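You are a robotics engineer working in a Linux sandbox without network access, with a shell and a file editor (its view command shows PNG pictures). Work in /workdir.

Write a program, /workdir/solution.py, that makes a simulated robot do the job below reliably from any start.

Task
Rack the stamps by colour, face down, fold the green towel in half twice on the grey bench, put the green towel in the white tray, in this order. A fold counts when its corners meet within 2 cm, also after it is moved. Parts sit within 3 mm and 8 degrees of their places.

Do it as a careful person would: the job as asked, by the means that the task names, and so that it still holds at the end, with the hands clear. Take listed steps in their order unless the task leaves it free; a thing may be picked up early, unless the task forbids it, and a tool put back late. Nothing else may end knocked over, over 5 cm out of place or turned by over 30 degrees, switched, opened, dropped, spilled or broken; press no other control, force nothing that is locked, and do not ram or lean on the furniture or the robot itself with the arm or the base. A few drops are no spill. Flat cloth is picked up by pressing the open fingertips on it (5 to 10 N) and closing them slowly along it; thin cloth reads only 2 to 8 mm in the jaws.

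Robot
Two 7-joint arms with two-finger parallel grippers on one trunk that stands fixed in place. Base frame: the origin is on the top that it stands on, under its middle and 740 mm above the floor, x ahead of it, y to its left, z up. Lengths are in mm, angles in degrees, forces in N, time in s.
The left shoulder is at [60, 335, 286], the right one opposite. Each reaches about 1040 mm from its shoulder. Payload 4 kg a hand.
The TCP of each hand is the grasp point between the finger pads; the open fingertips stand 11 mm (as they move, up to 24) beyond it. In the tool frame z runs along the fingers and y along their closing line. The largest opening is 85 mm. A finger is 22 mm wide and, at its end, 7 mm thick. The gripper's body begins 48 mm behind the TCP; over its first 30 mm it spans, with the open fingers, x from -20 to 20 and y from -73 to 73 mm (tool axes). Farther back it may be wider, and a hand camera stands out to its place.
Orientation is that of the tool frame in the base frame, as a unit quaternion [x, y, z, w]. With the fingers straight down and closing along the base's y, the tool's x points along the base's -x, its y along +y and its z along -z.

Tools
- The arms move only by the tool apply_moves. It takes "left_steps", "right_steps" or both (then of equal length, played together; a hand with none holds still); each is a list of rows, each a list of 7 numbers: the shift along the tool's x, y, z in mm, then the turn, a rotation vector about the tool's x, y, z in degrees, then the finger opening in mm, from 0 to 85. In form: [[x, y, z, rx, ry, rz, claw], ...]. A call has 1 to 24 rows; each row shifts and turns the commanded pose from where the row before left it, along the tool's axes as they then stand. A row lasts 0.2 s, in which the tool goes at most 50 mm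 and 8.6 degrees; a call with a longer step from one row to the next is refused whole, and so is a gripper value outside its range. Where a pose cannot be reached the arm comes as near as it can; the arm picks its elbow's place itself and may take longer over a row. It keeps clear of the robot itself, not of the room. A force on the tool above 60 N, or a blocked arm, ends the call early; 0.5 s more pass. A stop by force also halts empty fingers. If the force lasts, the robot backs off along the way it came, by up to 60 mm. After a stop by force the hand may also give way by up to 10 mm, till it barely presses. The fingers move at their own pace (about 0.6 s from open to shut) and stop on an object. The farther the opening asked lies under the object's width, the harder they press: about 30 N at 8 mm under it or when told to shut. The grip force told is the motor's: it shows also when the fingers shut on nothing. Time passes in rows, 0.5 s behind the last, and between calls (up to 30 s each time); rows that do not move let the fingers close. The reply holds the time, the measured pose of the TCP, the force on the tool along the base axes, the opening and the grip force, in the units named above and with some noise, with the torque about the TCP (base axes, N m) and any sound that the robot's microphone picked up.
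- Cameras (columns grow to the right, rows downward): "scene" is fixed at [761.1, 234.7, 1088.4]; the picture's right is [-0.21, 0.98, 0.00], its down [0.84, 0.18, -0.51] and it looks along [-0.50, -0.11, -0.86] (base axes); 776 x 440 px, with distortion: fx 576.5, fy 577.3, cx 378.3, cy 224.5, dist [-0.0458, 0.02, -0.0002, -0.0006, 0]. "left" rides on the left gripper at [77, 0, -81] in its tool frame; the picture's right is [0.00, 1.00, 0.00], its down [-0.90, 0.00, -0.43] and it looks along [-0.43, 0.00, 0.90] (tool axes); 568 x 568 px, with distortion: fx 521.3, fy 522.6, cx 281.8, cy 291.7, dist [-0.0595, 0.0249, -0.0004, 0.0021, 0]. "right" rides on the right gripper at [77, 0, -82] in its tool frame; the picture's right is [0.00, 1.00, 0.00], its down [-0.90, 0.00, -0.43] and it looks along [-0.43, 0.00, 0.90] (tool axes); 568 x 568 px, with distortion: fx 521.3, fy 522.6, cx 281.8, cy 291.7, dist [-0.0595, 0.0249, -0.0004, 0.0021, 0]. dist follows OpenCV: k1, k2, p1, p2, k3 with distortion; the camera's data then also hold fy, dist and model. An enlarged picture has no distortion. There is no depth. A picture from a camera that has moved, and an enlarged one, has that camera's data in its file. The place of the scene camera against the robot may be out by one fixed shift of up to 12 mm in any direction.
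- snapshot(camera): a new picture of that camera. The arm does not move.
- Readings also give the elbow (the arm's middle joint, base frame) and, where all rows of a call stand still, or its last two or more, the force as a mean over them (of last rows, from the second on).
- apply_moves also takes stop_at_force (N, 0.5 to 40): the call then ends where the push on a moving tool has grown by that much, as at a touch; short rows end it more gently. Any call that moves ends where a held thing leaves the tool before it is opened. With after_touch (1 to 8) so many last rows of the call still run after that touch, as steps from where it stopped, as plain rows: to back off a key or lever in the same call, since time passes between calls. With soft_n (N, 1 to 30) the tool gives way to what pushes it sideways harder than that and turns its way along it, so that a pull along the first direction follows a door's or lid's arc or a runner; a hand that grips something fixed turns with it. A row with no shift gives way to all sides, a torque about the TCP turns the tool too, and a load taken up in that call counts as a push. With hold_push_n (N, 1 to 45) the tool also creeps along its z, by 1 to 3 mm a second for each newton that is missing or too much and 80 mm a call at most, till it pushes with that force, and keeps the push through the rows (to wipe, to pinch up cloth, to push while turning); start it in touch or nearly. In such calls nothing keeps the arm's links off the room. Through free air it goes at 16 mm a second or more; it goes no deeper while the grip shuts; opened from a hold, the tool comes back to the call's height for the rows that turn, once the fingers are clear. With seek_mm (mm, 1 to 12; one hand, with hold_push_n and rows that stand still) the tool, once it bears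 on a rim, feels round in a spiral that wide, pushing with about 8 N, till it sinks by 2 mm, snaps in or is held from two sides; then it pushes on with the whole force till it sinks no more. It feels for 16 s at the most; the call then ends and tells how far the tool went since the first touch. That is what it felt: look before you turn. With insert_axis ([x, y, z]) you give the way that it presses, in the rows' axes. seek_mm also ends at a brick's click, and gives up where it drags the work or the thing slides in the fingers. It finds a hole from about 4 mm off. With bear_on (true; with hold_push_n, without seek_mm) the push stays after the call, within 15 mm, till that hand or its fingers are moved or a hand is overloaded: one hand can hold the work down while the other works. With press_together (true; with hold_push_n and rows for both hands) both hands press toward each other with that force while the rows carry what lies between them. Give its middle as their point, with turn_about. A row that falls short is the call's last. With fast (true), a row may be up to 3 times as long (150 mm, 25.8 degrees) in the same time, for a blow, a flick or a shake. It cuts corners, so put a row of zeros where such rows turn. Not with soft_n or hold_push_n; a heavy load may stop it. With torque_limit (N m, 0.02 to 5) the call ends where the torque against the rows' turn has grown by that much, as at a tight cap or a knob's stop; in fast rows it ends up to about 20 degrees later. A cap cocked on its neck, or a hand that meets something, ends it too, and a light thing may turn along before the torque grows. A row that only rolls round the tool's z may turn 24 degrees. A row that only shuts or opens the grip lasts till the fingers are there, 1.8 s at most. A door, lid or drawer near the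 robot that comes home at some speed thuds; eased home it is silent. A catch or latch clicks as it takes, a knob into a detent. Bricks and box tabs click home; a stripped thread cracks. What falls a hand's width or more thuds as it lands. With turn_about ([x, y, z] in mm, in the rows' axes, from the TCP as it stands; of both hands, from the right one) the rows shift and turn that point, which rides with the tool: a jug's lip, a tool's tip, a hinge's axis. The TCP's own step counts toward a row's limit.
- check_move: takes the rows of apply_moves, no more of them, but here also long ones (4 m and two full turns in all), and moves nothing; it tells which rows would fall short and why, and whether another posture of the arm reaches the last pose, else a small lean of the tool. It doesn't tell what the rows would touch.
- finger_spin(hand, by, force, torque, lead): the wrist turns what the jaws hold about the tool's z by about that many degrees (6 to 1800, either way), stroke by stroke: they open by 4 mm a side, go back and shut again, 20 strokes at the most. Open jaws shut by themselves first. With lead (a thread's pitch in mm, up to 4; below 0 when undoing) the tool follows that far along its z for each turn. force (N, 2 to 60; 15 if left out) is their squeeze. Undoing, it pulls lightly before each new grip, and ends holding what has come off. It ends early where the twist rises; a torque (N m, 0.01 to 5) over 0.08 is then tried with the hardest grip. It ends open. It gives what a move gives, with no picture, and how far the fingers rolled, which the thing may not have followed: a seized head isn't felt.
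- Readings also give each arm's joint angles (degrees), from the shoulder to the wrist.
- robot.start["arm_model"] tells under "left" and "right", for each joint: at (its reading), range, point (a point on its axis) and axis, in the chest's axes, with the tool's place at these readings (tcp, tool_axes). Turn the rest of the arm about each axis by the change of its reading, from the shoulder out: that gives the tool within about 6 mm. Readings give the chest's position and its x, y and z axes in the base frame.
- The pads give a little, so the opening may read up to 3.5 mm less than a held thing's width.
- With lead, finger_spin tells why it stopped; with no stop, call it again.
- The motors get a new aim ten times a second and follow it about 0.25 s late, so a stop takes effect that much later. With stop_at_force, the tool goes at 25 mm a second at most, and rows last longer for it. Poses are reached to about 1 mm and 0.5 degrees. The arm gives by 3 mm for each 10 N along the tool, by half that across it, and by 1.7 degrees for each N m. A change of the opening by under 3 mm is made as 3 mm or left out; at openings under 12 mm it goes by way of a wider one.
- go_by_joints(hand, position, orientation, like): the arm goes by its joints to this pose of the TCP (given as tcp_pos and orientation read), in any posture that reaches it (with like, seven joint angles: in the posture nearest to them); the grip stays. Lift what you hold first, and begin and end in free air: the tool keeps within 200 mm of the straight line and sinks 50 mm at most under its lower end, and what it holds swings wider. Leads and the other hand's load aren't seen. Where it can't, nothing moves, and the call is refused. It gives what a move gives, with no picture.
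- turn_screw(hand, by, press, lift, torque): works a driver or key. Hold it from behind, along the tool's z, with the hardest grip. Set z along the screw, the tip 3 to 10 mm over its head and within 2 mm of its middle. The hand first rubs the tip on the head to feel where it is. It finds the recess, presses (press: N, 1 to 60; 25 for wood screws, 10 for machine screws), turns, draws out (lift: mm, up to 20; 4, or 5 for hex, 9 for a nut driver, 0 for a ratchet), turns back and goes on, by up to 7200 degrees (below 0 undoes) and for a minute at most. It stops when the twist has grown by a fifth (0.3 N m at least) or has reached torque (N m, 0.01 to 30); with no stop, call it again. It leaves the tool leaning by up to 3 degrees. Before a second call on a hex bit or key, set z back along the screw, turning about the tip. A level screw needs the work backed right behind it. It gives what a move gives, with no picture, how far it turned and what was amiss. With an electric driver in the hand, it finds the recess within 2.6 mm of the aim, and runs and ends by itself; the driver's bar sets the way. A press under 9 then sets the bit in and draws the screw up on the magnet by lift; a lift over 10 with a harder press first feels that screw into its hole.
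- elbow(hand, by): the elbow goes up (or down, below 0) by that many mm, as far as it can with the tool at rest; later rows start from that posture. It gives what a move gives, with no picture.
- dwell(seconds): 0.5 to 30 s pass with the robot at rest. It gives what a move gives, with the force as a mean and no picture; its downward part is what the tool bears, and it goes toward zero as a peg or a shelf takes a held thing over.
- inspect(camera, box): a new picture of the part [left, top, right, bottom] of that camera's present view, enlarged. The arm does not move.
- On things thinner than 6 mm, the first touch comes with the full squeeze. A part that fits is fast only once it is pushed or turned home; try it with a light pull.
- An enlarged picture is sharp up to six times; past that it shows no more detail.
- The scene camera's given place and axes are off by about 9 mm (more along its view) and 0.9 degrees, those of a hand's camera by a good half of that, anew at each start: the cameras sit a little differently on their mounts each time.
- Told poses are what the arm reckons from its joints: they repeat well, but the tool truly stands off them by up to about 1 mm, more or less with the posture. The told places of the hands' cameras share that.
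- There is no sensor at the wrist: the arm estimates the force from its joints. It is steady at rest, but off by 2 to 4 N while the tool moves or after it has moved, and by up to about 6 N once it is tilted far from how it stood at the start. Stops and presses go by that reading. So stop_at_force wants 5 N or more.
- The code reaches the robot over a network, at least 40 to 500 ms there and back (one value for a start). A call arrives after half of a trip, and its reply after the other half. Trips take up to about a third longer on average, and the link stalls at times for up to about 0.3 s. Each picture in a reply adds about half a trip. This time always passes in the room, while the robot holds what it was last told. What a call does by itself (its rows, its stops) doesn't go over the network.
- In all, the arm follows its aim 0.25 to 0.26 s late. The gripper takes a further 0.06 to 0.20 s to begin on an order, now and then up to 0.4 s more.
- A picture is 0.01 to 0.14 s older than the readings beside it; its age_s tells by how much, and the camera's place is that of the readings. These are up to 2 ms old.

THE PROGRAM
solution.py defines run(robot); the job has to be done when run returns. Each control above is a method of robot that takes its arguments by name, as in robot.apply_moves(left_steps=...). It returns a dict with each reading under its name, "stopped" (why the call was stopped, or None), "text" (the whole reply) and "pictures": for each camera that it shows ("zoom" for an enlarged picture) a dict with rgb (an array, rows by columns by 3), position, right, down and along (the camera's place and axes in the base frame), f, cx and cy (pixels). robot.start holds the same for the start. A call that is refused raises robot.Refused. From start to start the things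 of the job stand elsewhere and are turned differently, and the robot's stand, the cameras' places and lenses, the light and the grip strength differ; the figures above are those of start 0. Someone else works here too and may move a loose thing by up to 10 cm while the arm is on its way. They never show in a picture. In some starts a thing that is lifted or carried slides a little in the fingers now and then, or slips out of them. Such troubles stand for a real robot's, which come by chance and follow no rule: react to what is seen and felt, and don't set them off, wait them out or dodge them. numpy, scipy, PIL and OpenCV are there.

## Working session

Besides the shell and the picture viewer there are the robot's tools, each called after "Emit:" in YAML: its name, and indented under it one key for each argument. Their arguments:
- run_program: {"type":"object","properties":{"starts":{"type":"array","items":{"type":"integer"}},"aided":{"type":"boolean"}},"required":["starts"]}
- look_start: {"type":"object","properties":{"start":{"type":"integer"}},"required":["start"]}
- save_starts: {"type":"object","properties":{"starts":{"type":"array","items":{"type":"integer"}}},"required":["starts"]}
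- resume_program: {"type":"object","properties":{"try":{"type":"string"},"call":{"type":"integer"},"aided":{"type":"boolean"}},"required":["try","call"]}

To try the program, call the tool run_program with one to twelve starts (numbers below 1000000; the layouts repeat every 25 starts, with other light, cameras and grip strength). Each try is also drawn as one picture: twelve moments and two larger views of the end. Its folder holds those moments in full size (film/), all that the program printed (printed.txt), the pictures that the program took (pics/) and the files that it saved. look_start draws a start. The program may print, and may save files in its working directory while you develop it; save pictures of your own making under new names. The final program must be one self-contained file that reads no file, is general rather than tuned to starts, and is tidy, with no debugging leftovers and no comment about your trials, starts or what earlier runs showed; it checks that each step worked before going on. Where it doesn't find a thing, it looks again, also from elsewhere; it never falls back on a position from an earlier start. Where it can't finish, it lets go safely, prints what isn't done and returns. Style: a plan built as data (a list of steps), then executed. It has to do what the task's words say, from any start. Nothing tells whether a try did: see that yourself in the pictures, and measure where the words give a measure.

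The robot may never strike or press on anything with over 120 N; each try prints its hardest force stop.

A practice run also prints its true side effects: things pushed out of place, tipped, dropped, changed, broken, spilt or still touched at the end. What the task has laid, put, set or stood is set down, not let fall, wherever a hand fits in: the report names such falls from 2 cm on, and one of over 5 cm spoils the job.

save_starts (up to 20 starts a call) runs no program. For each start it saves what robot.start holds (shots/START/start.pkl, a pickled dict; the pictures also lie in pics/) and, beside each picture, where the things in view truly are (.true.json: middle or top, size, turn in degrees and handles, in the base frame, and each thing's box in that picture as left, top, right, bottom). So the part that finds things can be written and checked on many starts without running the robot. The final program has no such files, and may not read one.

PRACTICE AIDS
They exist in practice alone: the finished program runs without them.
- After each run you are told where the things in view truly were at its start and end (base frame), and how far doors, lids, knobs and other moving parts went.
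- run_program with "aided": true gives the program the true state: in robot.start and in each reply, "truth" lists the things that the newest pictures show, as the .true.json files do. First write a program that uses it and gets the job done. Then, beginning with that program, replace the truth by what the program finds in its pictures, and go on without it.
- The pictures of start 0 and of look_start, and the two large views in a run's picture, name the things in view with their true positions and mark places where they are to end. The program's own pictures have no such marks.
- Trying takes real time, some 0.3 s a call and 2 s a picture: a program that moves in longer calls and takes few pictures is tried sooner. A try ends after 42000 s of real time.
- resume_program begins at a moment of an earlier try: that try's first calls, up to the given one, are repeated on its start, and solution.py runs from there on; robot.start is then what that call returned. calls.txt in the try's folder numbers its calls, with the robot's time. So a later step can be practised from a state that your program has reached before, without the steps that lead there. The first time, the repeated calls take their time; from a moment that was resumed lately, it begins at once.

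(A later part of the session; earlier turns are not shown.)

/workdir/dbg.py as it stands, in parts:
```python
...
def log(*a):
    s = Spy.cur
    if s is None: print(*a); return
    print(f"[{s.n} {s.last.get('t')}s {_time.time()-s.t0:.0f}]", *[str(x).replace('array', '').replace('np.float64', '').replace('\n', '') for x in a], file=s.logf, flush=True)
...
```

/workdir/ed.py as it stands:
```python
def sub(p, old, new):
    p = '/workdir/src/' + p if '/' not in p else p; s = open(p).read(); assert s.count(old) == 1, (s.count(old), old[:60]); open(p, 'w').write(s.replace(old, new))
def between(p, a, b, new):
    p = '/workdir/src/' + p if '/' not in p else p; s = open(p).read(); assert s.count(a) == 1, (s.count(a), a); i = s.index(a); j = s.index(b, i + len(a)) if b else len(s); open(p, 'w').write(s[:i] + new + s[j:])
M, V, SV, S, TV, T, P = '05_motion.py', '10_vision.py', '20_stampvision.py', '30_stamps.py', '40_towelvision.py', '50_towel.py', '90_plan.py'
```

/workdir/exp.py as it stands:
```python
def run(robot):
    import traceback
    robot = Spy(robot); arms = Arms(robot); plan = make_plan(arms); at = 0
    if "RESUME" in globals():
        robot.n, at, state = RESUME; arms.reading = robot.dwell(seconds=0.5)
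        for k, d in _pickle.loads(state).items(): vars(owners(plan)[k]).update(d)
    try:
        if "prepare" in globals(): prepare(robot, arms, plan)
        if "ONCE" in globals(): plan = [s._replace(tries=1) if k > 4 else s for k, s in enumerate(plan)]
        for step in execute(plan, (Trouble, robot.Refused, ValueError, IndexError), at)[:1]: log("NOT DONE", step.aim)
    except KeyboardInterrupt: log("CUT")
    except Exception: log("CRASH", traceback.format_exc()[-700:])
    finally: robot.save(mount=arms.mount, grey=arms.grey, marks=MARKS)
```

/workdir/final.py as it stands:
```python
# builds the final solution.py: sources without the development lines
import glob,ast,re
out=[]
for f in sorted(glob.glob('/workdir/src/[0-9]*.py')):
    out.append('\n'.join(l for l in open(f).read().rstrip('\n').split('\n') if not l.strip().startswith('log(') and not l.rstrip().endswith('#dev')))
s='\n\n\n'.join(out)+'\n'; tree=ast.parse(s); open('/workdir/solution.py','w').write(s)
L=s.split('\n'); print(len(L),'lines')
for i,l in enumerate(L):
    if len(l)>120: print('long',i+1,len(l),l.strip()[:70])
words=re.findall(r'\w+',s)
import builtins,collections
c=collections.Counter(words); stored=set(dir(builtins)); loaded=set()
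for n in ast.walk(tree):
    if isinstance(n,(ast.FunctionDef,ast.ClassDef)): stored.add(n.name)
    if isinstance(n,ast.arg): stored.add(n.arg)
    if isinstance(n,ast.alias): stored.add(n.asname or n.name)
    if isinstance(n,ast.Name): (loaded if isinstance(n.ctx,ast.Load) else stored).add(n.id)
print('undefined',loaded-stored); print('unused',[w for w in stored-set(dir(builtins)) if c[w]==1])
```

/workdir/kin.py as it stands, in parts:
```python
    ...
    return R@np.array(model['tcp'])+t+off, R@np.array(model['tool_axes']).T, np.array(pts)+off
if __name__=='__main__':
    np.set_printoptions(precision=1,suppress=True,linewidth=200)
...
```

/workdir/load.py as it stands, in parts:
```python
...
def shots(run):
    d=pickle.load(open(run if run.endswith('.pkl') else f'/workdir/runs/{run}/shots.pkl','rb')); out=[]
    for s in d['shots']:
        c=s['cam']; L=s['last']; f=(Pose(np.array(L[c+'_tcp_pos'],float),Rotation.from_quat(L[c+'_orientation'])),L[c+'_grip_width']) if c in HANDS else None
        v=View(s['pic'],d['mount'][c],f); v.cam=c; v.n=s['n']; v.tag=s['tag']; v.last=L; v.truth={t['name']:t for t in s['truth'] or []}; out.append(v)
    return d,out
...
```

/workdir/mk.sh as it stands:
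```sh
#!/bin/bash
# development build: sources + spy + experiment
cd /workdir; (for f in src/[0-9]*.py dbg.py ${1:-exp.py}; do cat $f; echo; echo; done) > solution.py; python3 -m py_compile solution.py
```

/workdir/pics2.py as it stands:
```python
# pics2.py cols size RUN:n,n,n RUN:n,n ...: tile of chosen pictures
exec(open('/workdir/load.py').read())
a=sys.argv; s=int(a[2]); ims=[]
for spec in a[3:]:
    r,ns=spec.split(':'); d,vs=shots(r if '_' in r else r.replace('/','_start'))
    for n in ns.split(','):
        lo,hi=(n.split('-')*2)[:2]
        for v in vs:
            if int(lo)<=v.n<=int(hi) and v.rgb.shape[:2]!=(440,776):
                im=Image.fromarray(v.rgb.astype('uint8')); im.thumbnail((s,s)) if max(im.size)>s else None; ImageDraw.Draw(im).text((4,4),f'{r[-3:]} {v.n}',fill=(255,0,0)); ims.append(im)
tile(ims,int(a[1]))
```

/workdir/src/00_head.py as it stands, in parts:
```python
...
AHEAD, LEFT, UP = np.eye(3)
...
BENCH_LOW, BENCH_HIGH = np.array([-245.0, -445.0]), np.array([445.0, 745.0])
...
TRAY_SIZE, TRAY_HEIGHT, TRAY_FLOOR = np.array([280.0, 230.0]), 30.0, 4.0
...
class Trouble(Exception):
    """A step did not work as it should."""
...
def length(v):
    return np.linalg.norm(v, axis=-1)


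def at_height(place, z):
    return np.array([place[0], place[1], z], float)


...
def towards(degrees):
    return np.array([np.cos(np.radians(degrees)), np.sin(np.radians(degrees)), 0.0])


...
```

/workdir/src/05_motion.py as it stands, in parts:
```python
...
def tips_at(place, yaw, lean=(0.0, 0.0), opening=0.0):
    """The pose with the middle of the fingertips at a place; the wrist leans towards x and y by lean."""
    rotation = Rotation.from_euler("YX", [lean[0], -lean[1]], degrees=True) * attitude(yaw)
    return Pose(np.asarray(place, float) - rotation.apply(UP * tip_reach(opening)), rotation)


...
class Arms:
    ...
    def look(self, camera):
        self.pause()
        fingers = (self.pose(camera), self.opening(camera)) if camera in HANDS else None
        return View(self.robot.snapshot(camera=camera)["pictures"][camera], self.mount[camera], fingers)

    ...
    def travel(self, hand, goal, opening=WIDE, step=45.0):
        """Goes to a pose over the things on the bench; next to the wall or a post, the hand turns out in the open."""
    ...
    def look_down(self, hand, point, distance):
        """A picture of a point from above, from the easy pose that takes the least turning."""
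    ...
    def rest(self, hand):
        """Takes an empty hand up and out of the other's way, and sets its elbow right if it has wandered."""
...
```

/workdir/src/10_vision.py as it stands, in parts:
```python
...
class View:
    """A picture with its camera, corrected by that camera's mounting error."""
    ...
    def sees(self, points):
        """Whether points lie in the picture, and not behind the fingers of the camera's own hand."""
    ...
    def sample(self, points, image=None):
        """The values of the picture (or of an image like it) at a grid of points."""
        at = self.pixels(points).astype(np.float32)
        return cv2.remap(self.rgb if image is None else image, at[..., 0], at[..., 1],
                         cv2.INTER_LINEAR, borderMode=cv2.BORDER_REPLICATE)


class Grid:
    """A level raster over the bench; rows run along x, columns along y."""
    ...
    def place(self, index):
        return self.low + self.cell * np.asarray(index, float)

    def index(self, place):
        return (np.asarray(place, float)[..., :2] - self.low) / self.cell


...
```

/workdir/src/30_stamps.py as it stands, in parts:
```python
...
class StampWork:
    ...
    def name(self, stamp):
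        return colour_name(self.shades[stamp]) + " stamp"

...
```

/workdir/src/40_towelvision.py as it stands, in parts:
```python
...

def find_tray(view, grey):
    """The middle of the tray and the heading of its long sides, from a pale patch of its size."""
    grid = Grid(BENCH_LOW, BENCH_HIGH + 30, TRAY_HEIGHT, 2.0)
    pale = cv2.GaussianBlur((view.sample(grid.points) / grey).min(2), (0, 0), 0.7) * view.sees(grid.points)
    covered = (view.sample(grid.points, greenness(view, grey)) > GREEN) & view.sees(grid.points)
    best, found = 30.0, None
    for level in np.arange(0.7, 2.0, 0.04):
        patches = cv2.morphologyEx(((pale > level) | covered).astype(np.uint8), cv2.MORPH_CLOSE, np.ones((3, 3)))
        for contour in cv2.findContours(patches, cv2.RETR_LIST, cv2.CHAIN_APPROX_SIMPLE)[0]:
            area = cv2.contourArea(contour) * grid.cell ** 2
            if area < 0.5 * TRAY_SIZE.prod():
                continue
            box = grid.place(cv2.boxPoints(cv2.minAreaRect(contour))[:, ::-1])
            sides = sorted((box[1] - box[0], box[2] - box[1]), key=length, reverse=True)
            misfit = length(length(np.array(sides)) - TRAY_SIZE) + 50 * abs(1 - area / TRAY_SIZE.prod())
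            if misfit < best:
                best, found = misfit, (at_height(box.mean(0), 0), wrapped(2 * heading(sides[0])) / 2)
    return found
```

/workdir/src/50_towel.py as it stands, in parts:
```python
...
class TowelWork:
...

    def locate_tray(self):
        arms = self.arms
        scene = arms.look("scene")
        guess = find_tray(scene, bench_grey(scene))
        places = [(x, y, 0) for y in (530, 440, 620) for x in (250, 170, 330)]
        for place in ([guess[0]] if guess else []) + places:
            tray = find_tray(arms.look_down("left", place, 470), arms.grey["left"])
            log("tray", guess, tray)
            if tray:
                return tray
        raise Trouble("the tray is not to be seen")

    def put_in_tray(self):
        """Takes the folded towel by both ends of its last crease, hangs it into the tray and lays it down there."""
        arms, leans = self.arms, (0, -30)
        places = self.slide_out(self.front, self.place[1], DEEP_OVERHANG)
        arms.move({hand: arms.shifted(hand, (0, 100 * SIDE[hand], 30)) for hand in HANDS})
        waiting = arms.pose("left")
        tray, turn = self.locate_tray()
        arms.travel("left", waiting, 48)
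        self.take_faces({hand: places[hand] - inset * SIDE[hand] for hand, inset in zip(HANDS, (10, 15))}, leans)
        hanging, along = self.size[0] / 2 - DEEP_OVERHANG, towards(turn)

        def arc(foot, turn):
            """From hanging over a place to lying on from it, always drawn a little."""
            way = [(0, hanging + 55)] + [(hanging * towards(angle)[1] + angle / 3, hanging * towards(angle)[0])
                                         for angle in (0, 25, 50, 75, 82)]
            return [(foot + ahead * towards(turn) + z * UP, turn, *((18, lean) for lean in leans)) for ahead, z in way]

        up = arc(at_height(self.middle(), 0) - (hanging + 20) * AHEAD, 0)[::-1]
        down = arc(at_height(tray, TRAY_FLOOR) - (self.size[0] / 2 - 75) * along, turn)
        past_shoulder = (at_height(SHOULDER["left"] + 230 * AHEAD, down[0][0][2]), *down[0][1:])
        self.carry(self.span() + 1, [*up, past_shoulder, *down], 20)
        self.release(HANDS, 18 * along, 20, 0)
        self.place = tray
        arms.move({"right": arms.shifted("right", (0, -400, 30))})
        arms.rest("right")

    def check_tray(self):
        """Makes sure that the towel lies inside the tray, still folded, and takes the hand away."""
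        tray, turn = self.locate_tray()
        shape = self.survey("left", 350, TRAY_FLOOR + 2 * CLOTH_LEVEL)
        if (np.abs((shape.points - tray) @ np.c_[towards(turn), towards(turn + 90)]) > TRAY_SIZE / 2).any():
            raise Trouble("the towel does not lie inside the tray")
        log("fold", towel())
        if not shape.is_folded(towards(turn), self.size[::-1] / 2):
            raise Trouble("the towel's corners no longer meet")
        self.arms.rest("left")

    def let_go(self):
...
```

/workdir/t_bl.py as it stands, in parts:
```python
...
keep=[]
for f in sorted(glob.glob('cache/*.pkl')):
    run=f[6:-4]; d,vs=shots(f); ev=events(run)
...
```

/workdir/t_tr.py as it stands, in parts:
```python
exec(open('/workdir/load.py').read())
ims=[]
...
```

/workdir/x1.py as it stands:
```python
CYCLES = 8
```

```bash
cd /workdir && ls runs/051_start149 runs/051_start149/film; tail -52 runs/051_start149/calls.txt | cut -c1-130 | grep -v "dwell\|snapshot"; tail -12 runs/051_start149/log.txt | cut -c1-200; grep -h "tray" runs/048*/log.txt | cut -c1-200; grep -n "hanging, along" -A16 runs/048*/solution.py
```

```text
runs/051_start149:
calls.txt
film
film.png
log.txt
pics
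printed.txt
shots.pkl
solution.py

runs/051_start149/film:
00_566s.png
01_597s.png
02_618s.png
03_653s.png
04_689s.png
05_726s.png
06_726s.png
07_764s.png
08_801s.png
09_845s.png
10_864s.png
11_893s.png
464 799.8 s apply_moves
467 805.3 s apply_moves
470 808.0 s elbow
471 812.7 s apply_moves
472 814.6 s apply_moves
473 817.1 s apply_moves
474 819.1 s apply_moves
475 820.7 s apply_moves
477 824.3 s apply_moves
478 827.0 s apply_moves
479 828.9 s apply_moves
480 830.7 s apply_moves
481 832.8 s apply_moves
482 834.8 s apply_moves
483 836.7 s apply_moves
484 838.6 s apply_moves
485 840.5 s apply_moves
486 842.5 s apply_moves
487 844.6 s apply_moves
488 846.1 s apply_moves
489 847.9 s apply_moves
490 850.7 s apply_moves
491 852.5 s apply_moves
492 854.5 s apply_moves
493 856.4 s apply_moves
494 858.2 s apply_moves
495 859.6 s elbow
496 862.2 s apply_moves
499 868.0 s apply_moves
502 871.9 s elbow
503 873.5 s apply_moves
506 877.5 s apply_moves
509 881.9 s apply_moves
512 889.9 s apply_moves
513 893.0 s apply_moves
[468 806.5s 382] tray (([245.27, 502.91,   0.  ]), -0.5256389728300519) (([250., 511.,   0.]), 0.0)
[469 808.0s 383] elbow left [6.8, 13.2, 42.9]
[475 821.9s 415] face [([-1.9, -2.4,  7.8]), ([-2.4, -2. ,  7.6])]
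[475 821.9s 415] hold [6.4, 5.6]
[485 842.5s 524] hold [5.2, 4.8]
[494 859.6s 552] elbow off wall [262.0, -325.0, 655.0]
[495 862.2s 553] STEP 14 check the towel in the tray
[500 869.2s 559] tray None None
[501 871.9s 560] elbow left [-10.6, 13.9, 25.0]
[504 874.7s 562] tray None (([250., 510.,   0.]), 0.0)
[510 883.0s 570] fold T[[221,607,9],[216,604,10],[222,608,11],[224,605,7]]
[510 883.0s 570] fold is 1.4744483981140775 [ 2.83 -0.67] 106
[480 739.1s 1] STEP 12 put the towel in the tray
[496 768.0s 51] tray (([243., 518.,   0.]), 0.0) (([252., 511.,   0.]), 0.0)
[526 818.8s 212] STEP 13 check the towel in the tray
[531 825.1s 217] tray None None
[534 828.0s 219] tray None None
[538 832.5s 222] tray None None
[541 835.5s 225] tray None None
[544 839.3s 228] tray None None
[547 842.9s 230] tray None (([253., 510.,   0.]), 0.0)
1525:        hanging, along = self.size[0] / 2 - overhang, towards(turn)
1526-
1527-        def arc(foot, turn):
1528-            """From hanging over a place to lying on from it, always drawn a little."""
1529-            return [(foot + (hanging * np.sin(np.radians(angle)) + angle / 3) * towards(turn)
1530-                     + hanging * np.cos(np.radians(angle)) * UP, turn, *((tilt, lean) for lean in leans))
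1531-                    for angle, tilt in ((0, 16), (25, 18), (50, 20), (75, 20))]
1532-
1533-        up = arc(start - (hanging + 20) * AHEAD, 0)[::-1]
1534-        down = arc(at_height(tray, TRAY_FLOOR) - (self.size[0] / 2 - 80) * along, turn)
1535-        over = [(place + 55 * UP, *rest) for place, *rest in (up[-1], down[0])]
1536-        over.insert(1, (np.array([290, SHOULDER["left"][1], over[1][0][2]]), *over[1][1:]))
1537-        for part in (up + over, down[:2], down[2:]):
1538-            self.carry(span, -90, part, 20)
1539-            log("way", peek(arms))
1540-        self.carry(span, -90, [(at_height(down[-1][0] + 5 * along, TRAY_FLOOR + 16), *down[-1][1:])], 15)
1541-        self.release(HANDS, 18 * along, 20, 0)
```

View /workdir/runs/051_start149/film.png

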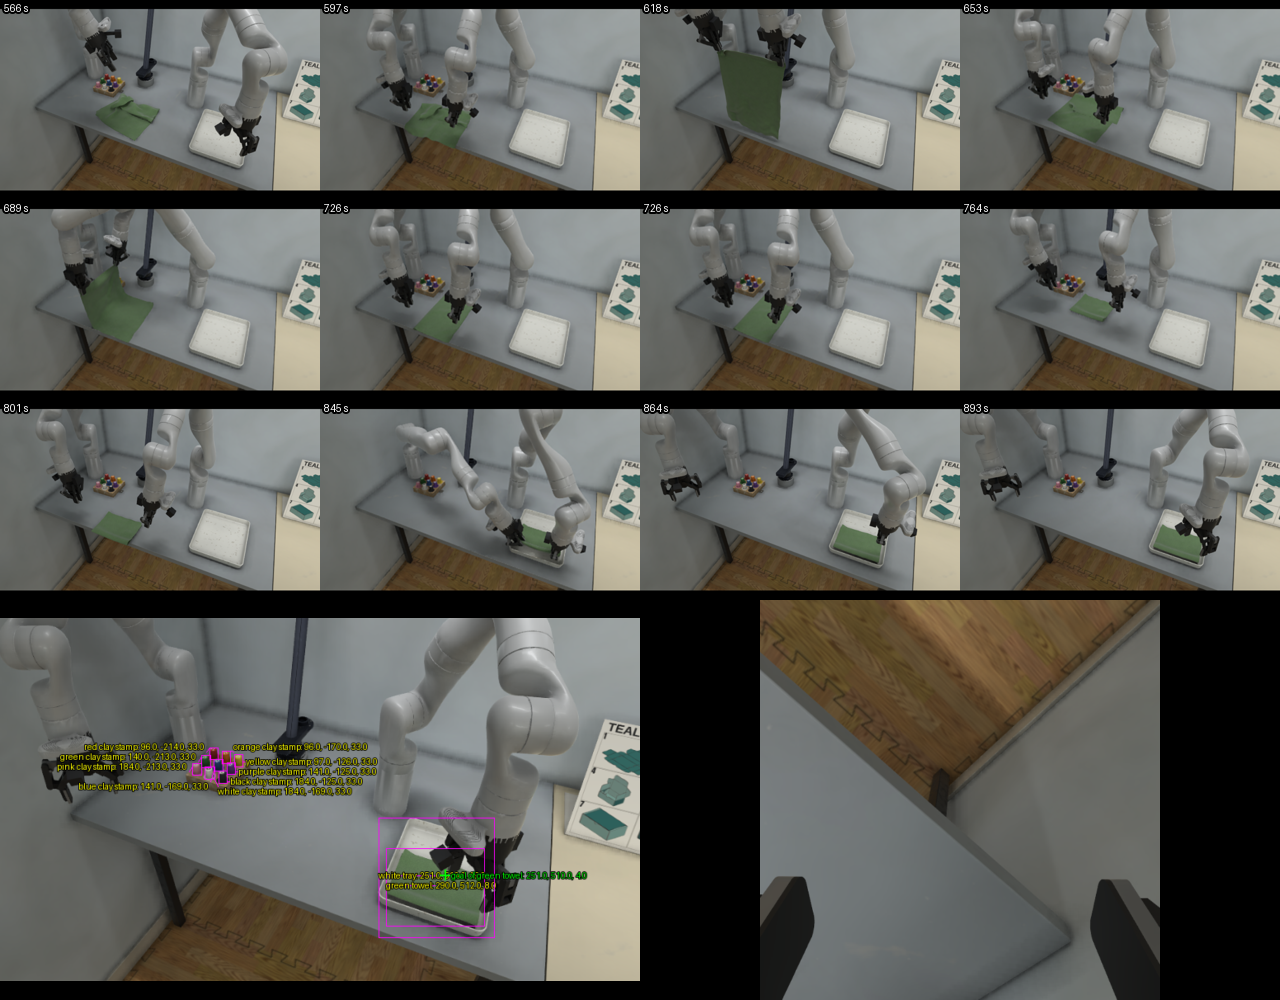

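```bash
cd /workdir && python3 pics2.py 4 380 051/149:468,500,504,510
```

```text
(no output)
```

View /workdir/view/a.png

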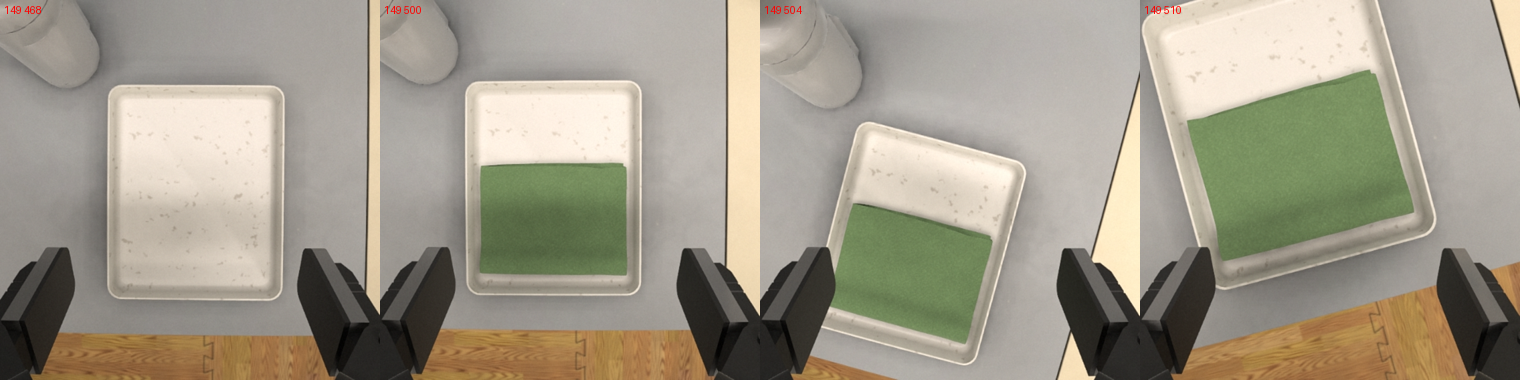

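```bash
cd /workdir && cat t_tr.py; cat > t_tr2.py <<'E'
exec(open('/workdir/load.py').read())
def find_tray2(view):
    grid = Grid((-100, -100), BENCH_HIGH + 30, TRAY_HEIGHT, 2.0)
    pale = np.log(view.sample(grid.points).min(2) + 10)
    rim = cv2.morphologyEx(pale, cv2.MORPH_TOPHAT, np.ones((7, 7))) * view.sees(grid.points)
    rim = cv2.GaussianBlur(cv2.dilate(np.minimum(rim, 0.2), np.ones((3, 3))), (0, 0), 1.0)
    best = (0,)
    for turn in range(-90, 90, 2):
        corners = (np.array([[1, 1], [1, -1], [-1, -1], [-1, 1]]) * (TRAY_SIZE / 2 - 2)) @ [towards(turn)[1::-1], towards(turn + 90)[1::-1]]
        corners = np.round(corners / grid.cell + 92).astype(int).tolist()
        sides = [cv2.line(np.zeros((185, 185), np.float32), corners[k - 1], corners[k], 1) for k in range(4)]
        score = np.min([cv2.filter2D(rim, -1, side / side.sum(), borderType=cv2.BORDER_CONSTANT) for side in sides], 0)
        best = max(best, (score.max(), turn, *grid.place(np.unravel_index(score.argmax(), grid.shape))))
    return np.array(best)*(100,1,1,1)
if __name__=='__main__':
  for run in ['051_start149','048_start159']+sorted(glob.glob('cache/*.pkl'))[:12:2]:
    d,vs=shots(run); name=run.replace('cache/','').replace('.pkl','')
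    ns=[int(m.group(1)) for l in open(f'runs/{name}/log.txt') for m in [re.match(r'\[(\d+) [^]]*\] tray',l)] if m]
    V=[v for v in vs if v.n in ns[:3]]+[[v for v in vs if v.rgb.shape[:2]==(440,776)][-1]]+[[v for v in vs if v.cam=='right'][-1]]
    t=time.time(); print(name[-3:],*[f'{v.cam[0]}{find_tray2(v).round().astype(int)}' for v in V],round((time.time()-t)/len(V),1))
E
python3 t_tr2.py
```

```text
exec(open('/workdir/load.py').read())
ims=[]
for r in ('045_start157','045_start159','045_start166'):
    d,vs=shots(f'cache/{r}.pkl'); ev=events(r)
    n11=[e for e in ev if e['kind']=='fold' and e['step']==11][-1]['n']; ns=[e for e in ev if e['kind']=='slid' and e['step']==12][-1]
    print(r,ns['T'].tolist())
    for v in [[v for v in vs if v.n<=n11][-1]]+[v for v in vs if ns['n']-3<=v.n<=ns['n']]+[vs[-1]]:
        im=Image.fromarray(v.rgb.astype('uint8')); im.thumbnail((380,380)); ims.append(im)
tile(ims,4)
149 l[ 15   0 250 510] l[ 12   0 252 510] l[ 10   0 248 510] s[ 11   0 250 504] r[  0  72 392  34] 3.2
159 l[ 12   0 254 510] l[ 13   0 254 510] l[ 11   0 252 510] s[  9  -4 252 524] r[  0 -42 396  24] 3.3Traceback (most recent call last):
  File "/workdir/t_tr2.py", line 19, in <module>
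    V=[v for v in vs if v.n in ns[:3]]+[[v for v in vs if v.rgb.shape[:2]==(440,776)][-1]]+[[v for v in vs if v.cam=='right'][-1]]
                                        ~~~~~~~~~~~~~~~~~~~~~~~~~~~~~~~~~~~~~~~~~~~~~^^^^
IndexError: list index out of range
```

```bash
cd /workdir && python3 - <<'E'
exec(open('/workdir/ed.py').read())
between(TV, 'def find_tray(', None, '''def find_tray(view):
    """The middle of the tray and the heading of its long sides: its rim is a bright line on all four sides."""
    grid = Grid(BENCH_LOW, BENCH_HIGH + 30, TRAY_HEIGHT, 2.0)
    rim = cv2.morphologyEx(np.log(view.sample(grid.points).min(2) + 10), cv2.MORPH_TOPHAT, np.ones((7, 7)))
    rim = cv2.GaussianBlur(cv2.dilate(np.minimum(rim, 0.2) * view.sees(grid.points), np.ones((3, 3))), (0, 0), 1.0)
    corners = np.array([[1, 1], [1, -1], [-1, -1], [-1, 1]]) * (TRAY_SIZE / 2 - 2) / grid.cell
    reach, best, found = int(length(corners[0])) + 2, 0.04, None
    for turn in range(-90, 90, 2):
        ends = np.round(reach + corners @ [towards(turn)[1::-1], towards(turn + 90)[1::-1]]).astype(int).tolist()
        sides = [cv2.line(np.zeros((2 * reach + 1,) * 2, np.float32), ends[k - 1], ends[k], 1) for k in range(4)]
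        score = np.min([cv2.filter2D(rim, -1, side / side.sum(), borderType=cv2.BORDER_CONSTANT) for side in sides], 0)
        if score.max() > best:
            best, found = score.max(), (at_height(grid.place(np.unravel_index(score.argmax(), grid.shape)), 0), turn)
    return found
''')
between(T, '    def locate_tray(self):', '    def put_in_tray', '''    def locate_tray(self):
        guess = find_tray(self.arms.look("scene"))
        places = [(x, y, 0) for y in (530, 440, 620) for x in (250, 170, 330)]
        for place in ([guess[0]] if guess else []) + places:
            tray = find_tray(self.arms.look_down("left", place, 470))
            log("tray", guess, tray)
            if tray:
                return tray
        raise Trouble("the tray is not to be seen")

''')
sub(T, '*((18, lean) for lean in leans))', '*((23, lean) for lean in leans))')
sub(T, '(self.size[0] / 2 - 75) * along', '(self.size[0] / 2 - 48) * along')
sub(T, '230 * AHEAD', '205 * AHEAD')
sub(T, '''no longer meet")
        self.arms.rest("left")
''', '''no longer meet")
        self.arms.travel("left", tips_at((self.edge, 200, 250), 135))
''')
E
cat > t_tr2.py <<'E'
exec(open('/workdir/load.py').read())
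src=open('src/40_towelvision.py').read(); exec(src[src.index('def find_tray'):].replace('return found','return round(best*100),*(found[0][:2].astype(int).tolist()+[found[1]] if found else ())').replace('0.04','0.001'))
out=[]
for run in sorted(glob.glob('cache/*.pkl')):
    d,vs=shots(run); name=run[6:-4]
    ns=[int(m.group(1)) for l in open(f'runs/{name}/log.txt') for m in [re.match(r'\[(\d+) [^]]*\] tray',l)] if m]
    out+=[find_tray(v) for v in vs if v.n in ns[:1]]
print(out); out=[]
for f in sorted(glob.glob('shots/*/start.pkl'))[:16]:
    s=pickle.load(open(f,'rb')); out.append((find_tray(View(s['pictures']['scene'])),find_tray(View(s['pictures']['right']))[0]))
print(out)
E
python3 t_tr2.py
```

```text
[(11, 253, 509, 0), (11, 251, 509, 0), (12, 251, 511, 0), (11, 251, 511, 0), (10, 251, 507, 0), (13, 249, 509, 0), (11, 251, 511, 0), (14, 251, 511, 0), (13, 249, 509, 0), (14, 249, 509, 0), (14, 251, 511, 0), (13, 249, 511, 0), (11, 253, 511, 0), (13, 249, 511, 0), (16, 249, 511, 0), (13, 251, 509, 0), (10, 249, 513, -2), (11, 251, 511, 0), (10, 251, 507, 0), (14, 253, 511, 0), (9, 251, 511, 0), (10, 251, 509, 0), (12, 251, 509, 0), (15, 251, 509, 0), (14, 249, 511, 0), (12, 251, 511, 0), (13, 253, 511, 0)]
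[((7, 191, -275, 70), 1), ((14, 255, 513, 0), 1), ((10, 271, 531, 0), 1), ((12, 139, 21, -42), 2), ((9, 235, 521, 0), 2), ((7, 109, -15, 82), 1), ((8, 163, 69, -58), 2), ((11, 227, 517, 0), 1), ((9, 271, 523, 0), 2), ((9, 5, -129, -40), 2), ((13, 233, 519, 0), 2), ((8, -29, -103, -82), 1), ((7, 197, 33, 56), 1), ((7, 225, 507, 0), 2), ((9, 125, -33, 56), 1), ((11, 17, -97, -56), 2)]
```

```bash
cd /workdir && python3 - <<'E'
exec(open('/workdir/ed.py').read())
sub(TV, '''    """The middle of the tray and the heading of its long sides: its rim is a bright line on all four sides."""
    grid = Grid(BENCH_LOW, BENCH_HIGH + 30, TRAY_HEIGHT, 2.0)''', '''    """The middle of the tray on the bench's left part and the heading of its long sides, from its bright rim."""
    grid = Grid((-30, 220), BENCH_HIGH + 60, TRAY_HEIGHT, 2.0)''')
sub(T, 'self.arms.look_down("left", place, 470)', 'self.arms.look_down("left", np.maximum(place, 170 * AHEAD), 470)')
E
python3 t_tr2.py | tail -1; python3 final.py; ./mk.sh "x1.py exp.py"; echo "CYCLES = 5" > x1.py; ./mk.sh "x1.py exp.py"
```

```text
[((5, 254, 506, 2), 0), ((14, 254, 512, 0), 0), ((10, 272, 530, 0), 0), ((12, 276, 508, 0), 0), ((9, 234, 522, 0), 0), ((4, 272, 486, 4), 0), ((8, 284, 508, 4), 0), ((10, 228, 518, 0), 0), ((9, 270, 524, 0), 0), ((7, 238, 514, 0), 0), ((13, 234, 518, 0), 0), ((6, 236, 530, 0), 0), ((7, 274, 496, 2), 0), ((6, 226, 506, 0), 0), ((8, 238, 532, 2), 0), ((9, 240, 530, -2), 0)]
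1632 lines
undefined {'further', 'trouble'}
unused []
```

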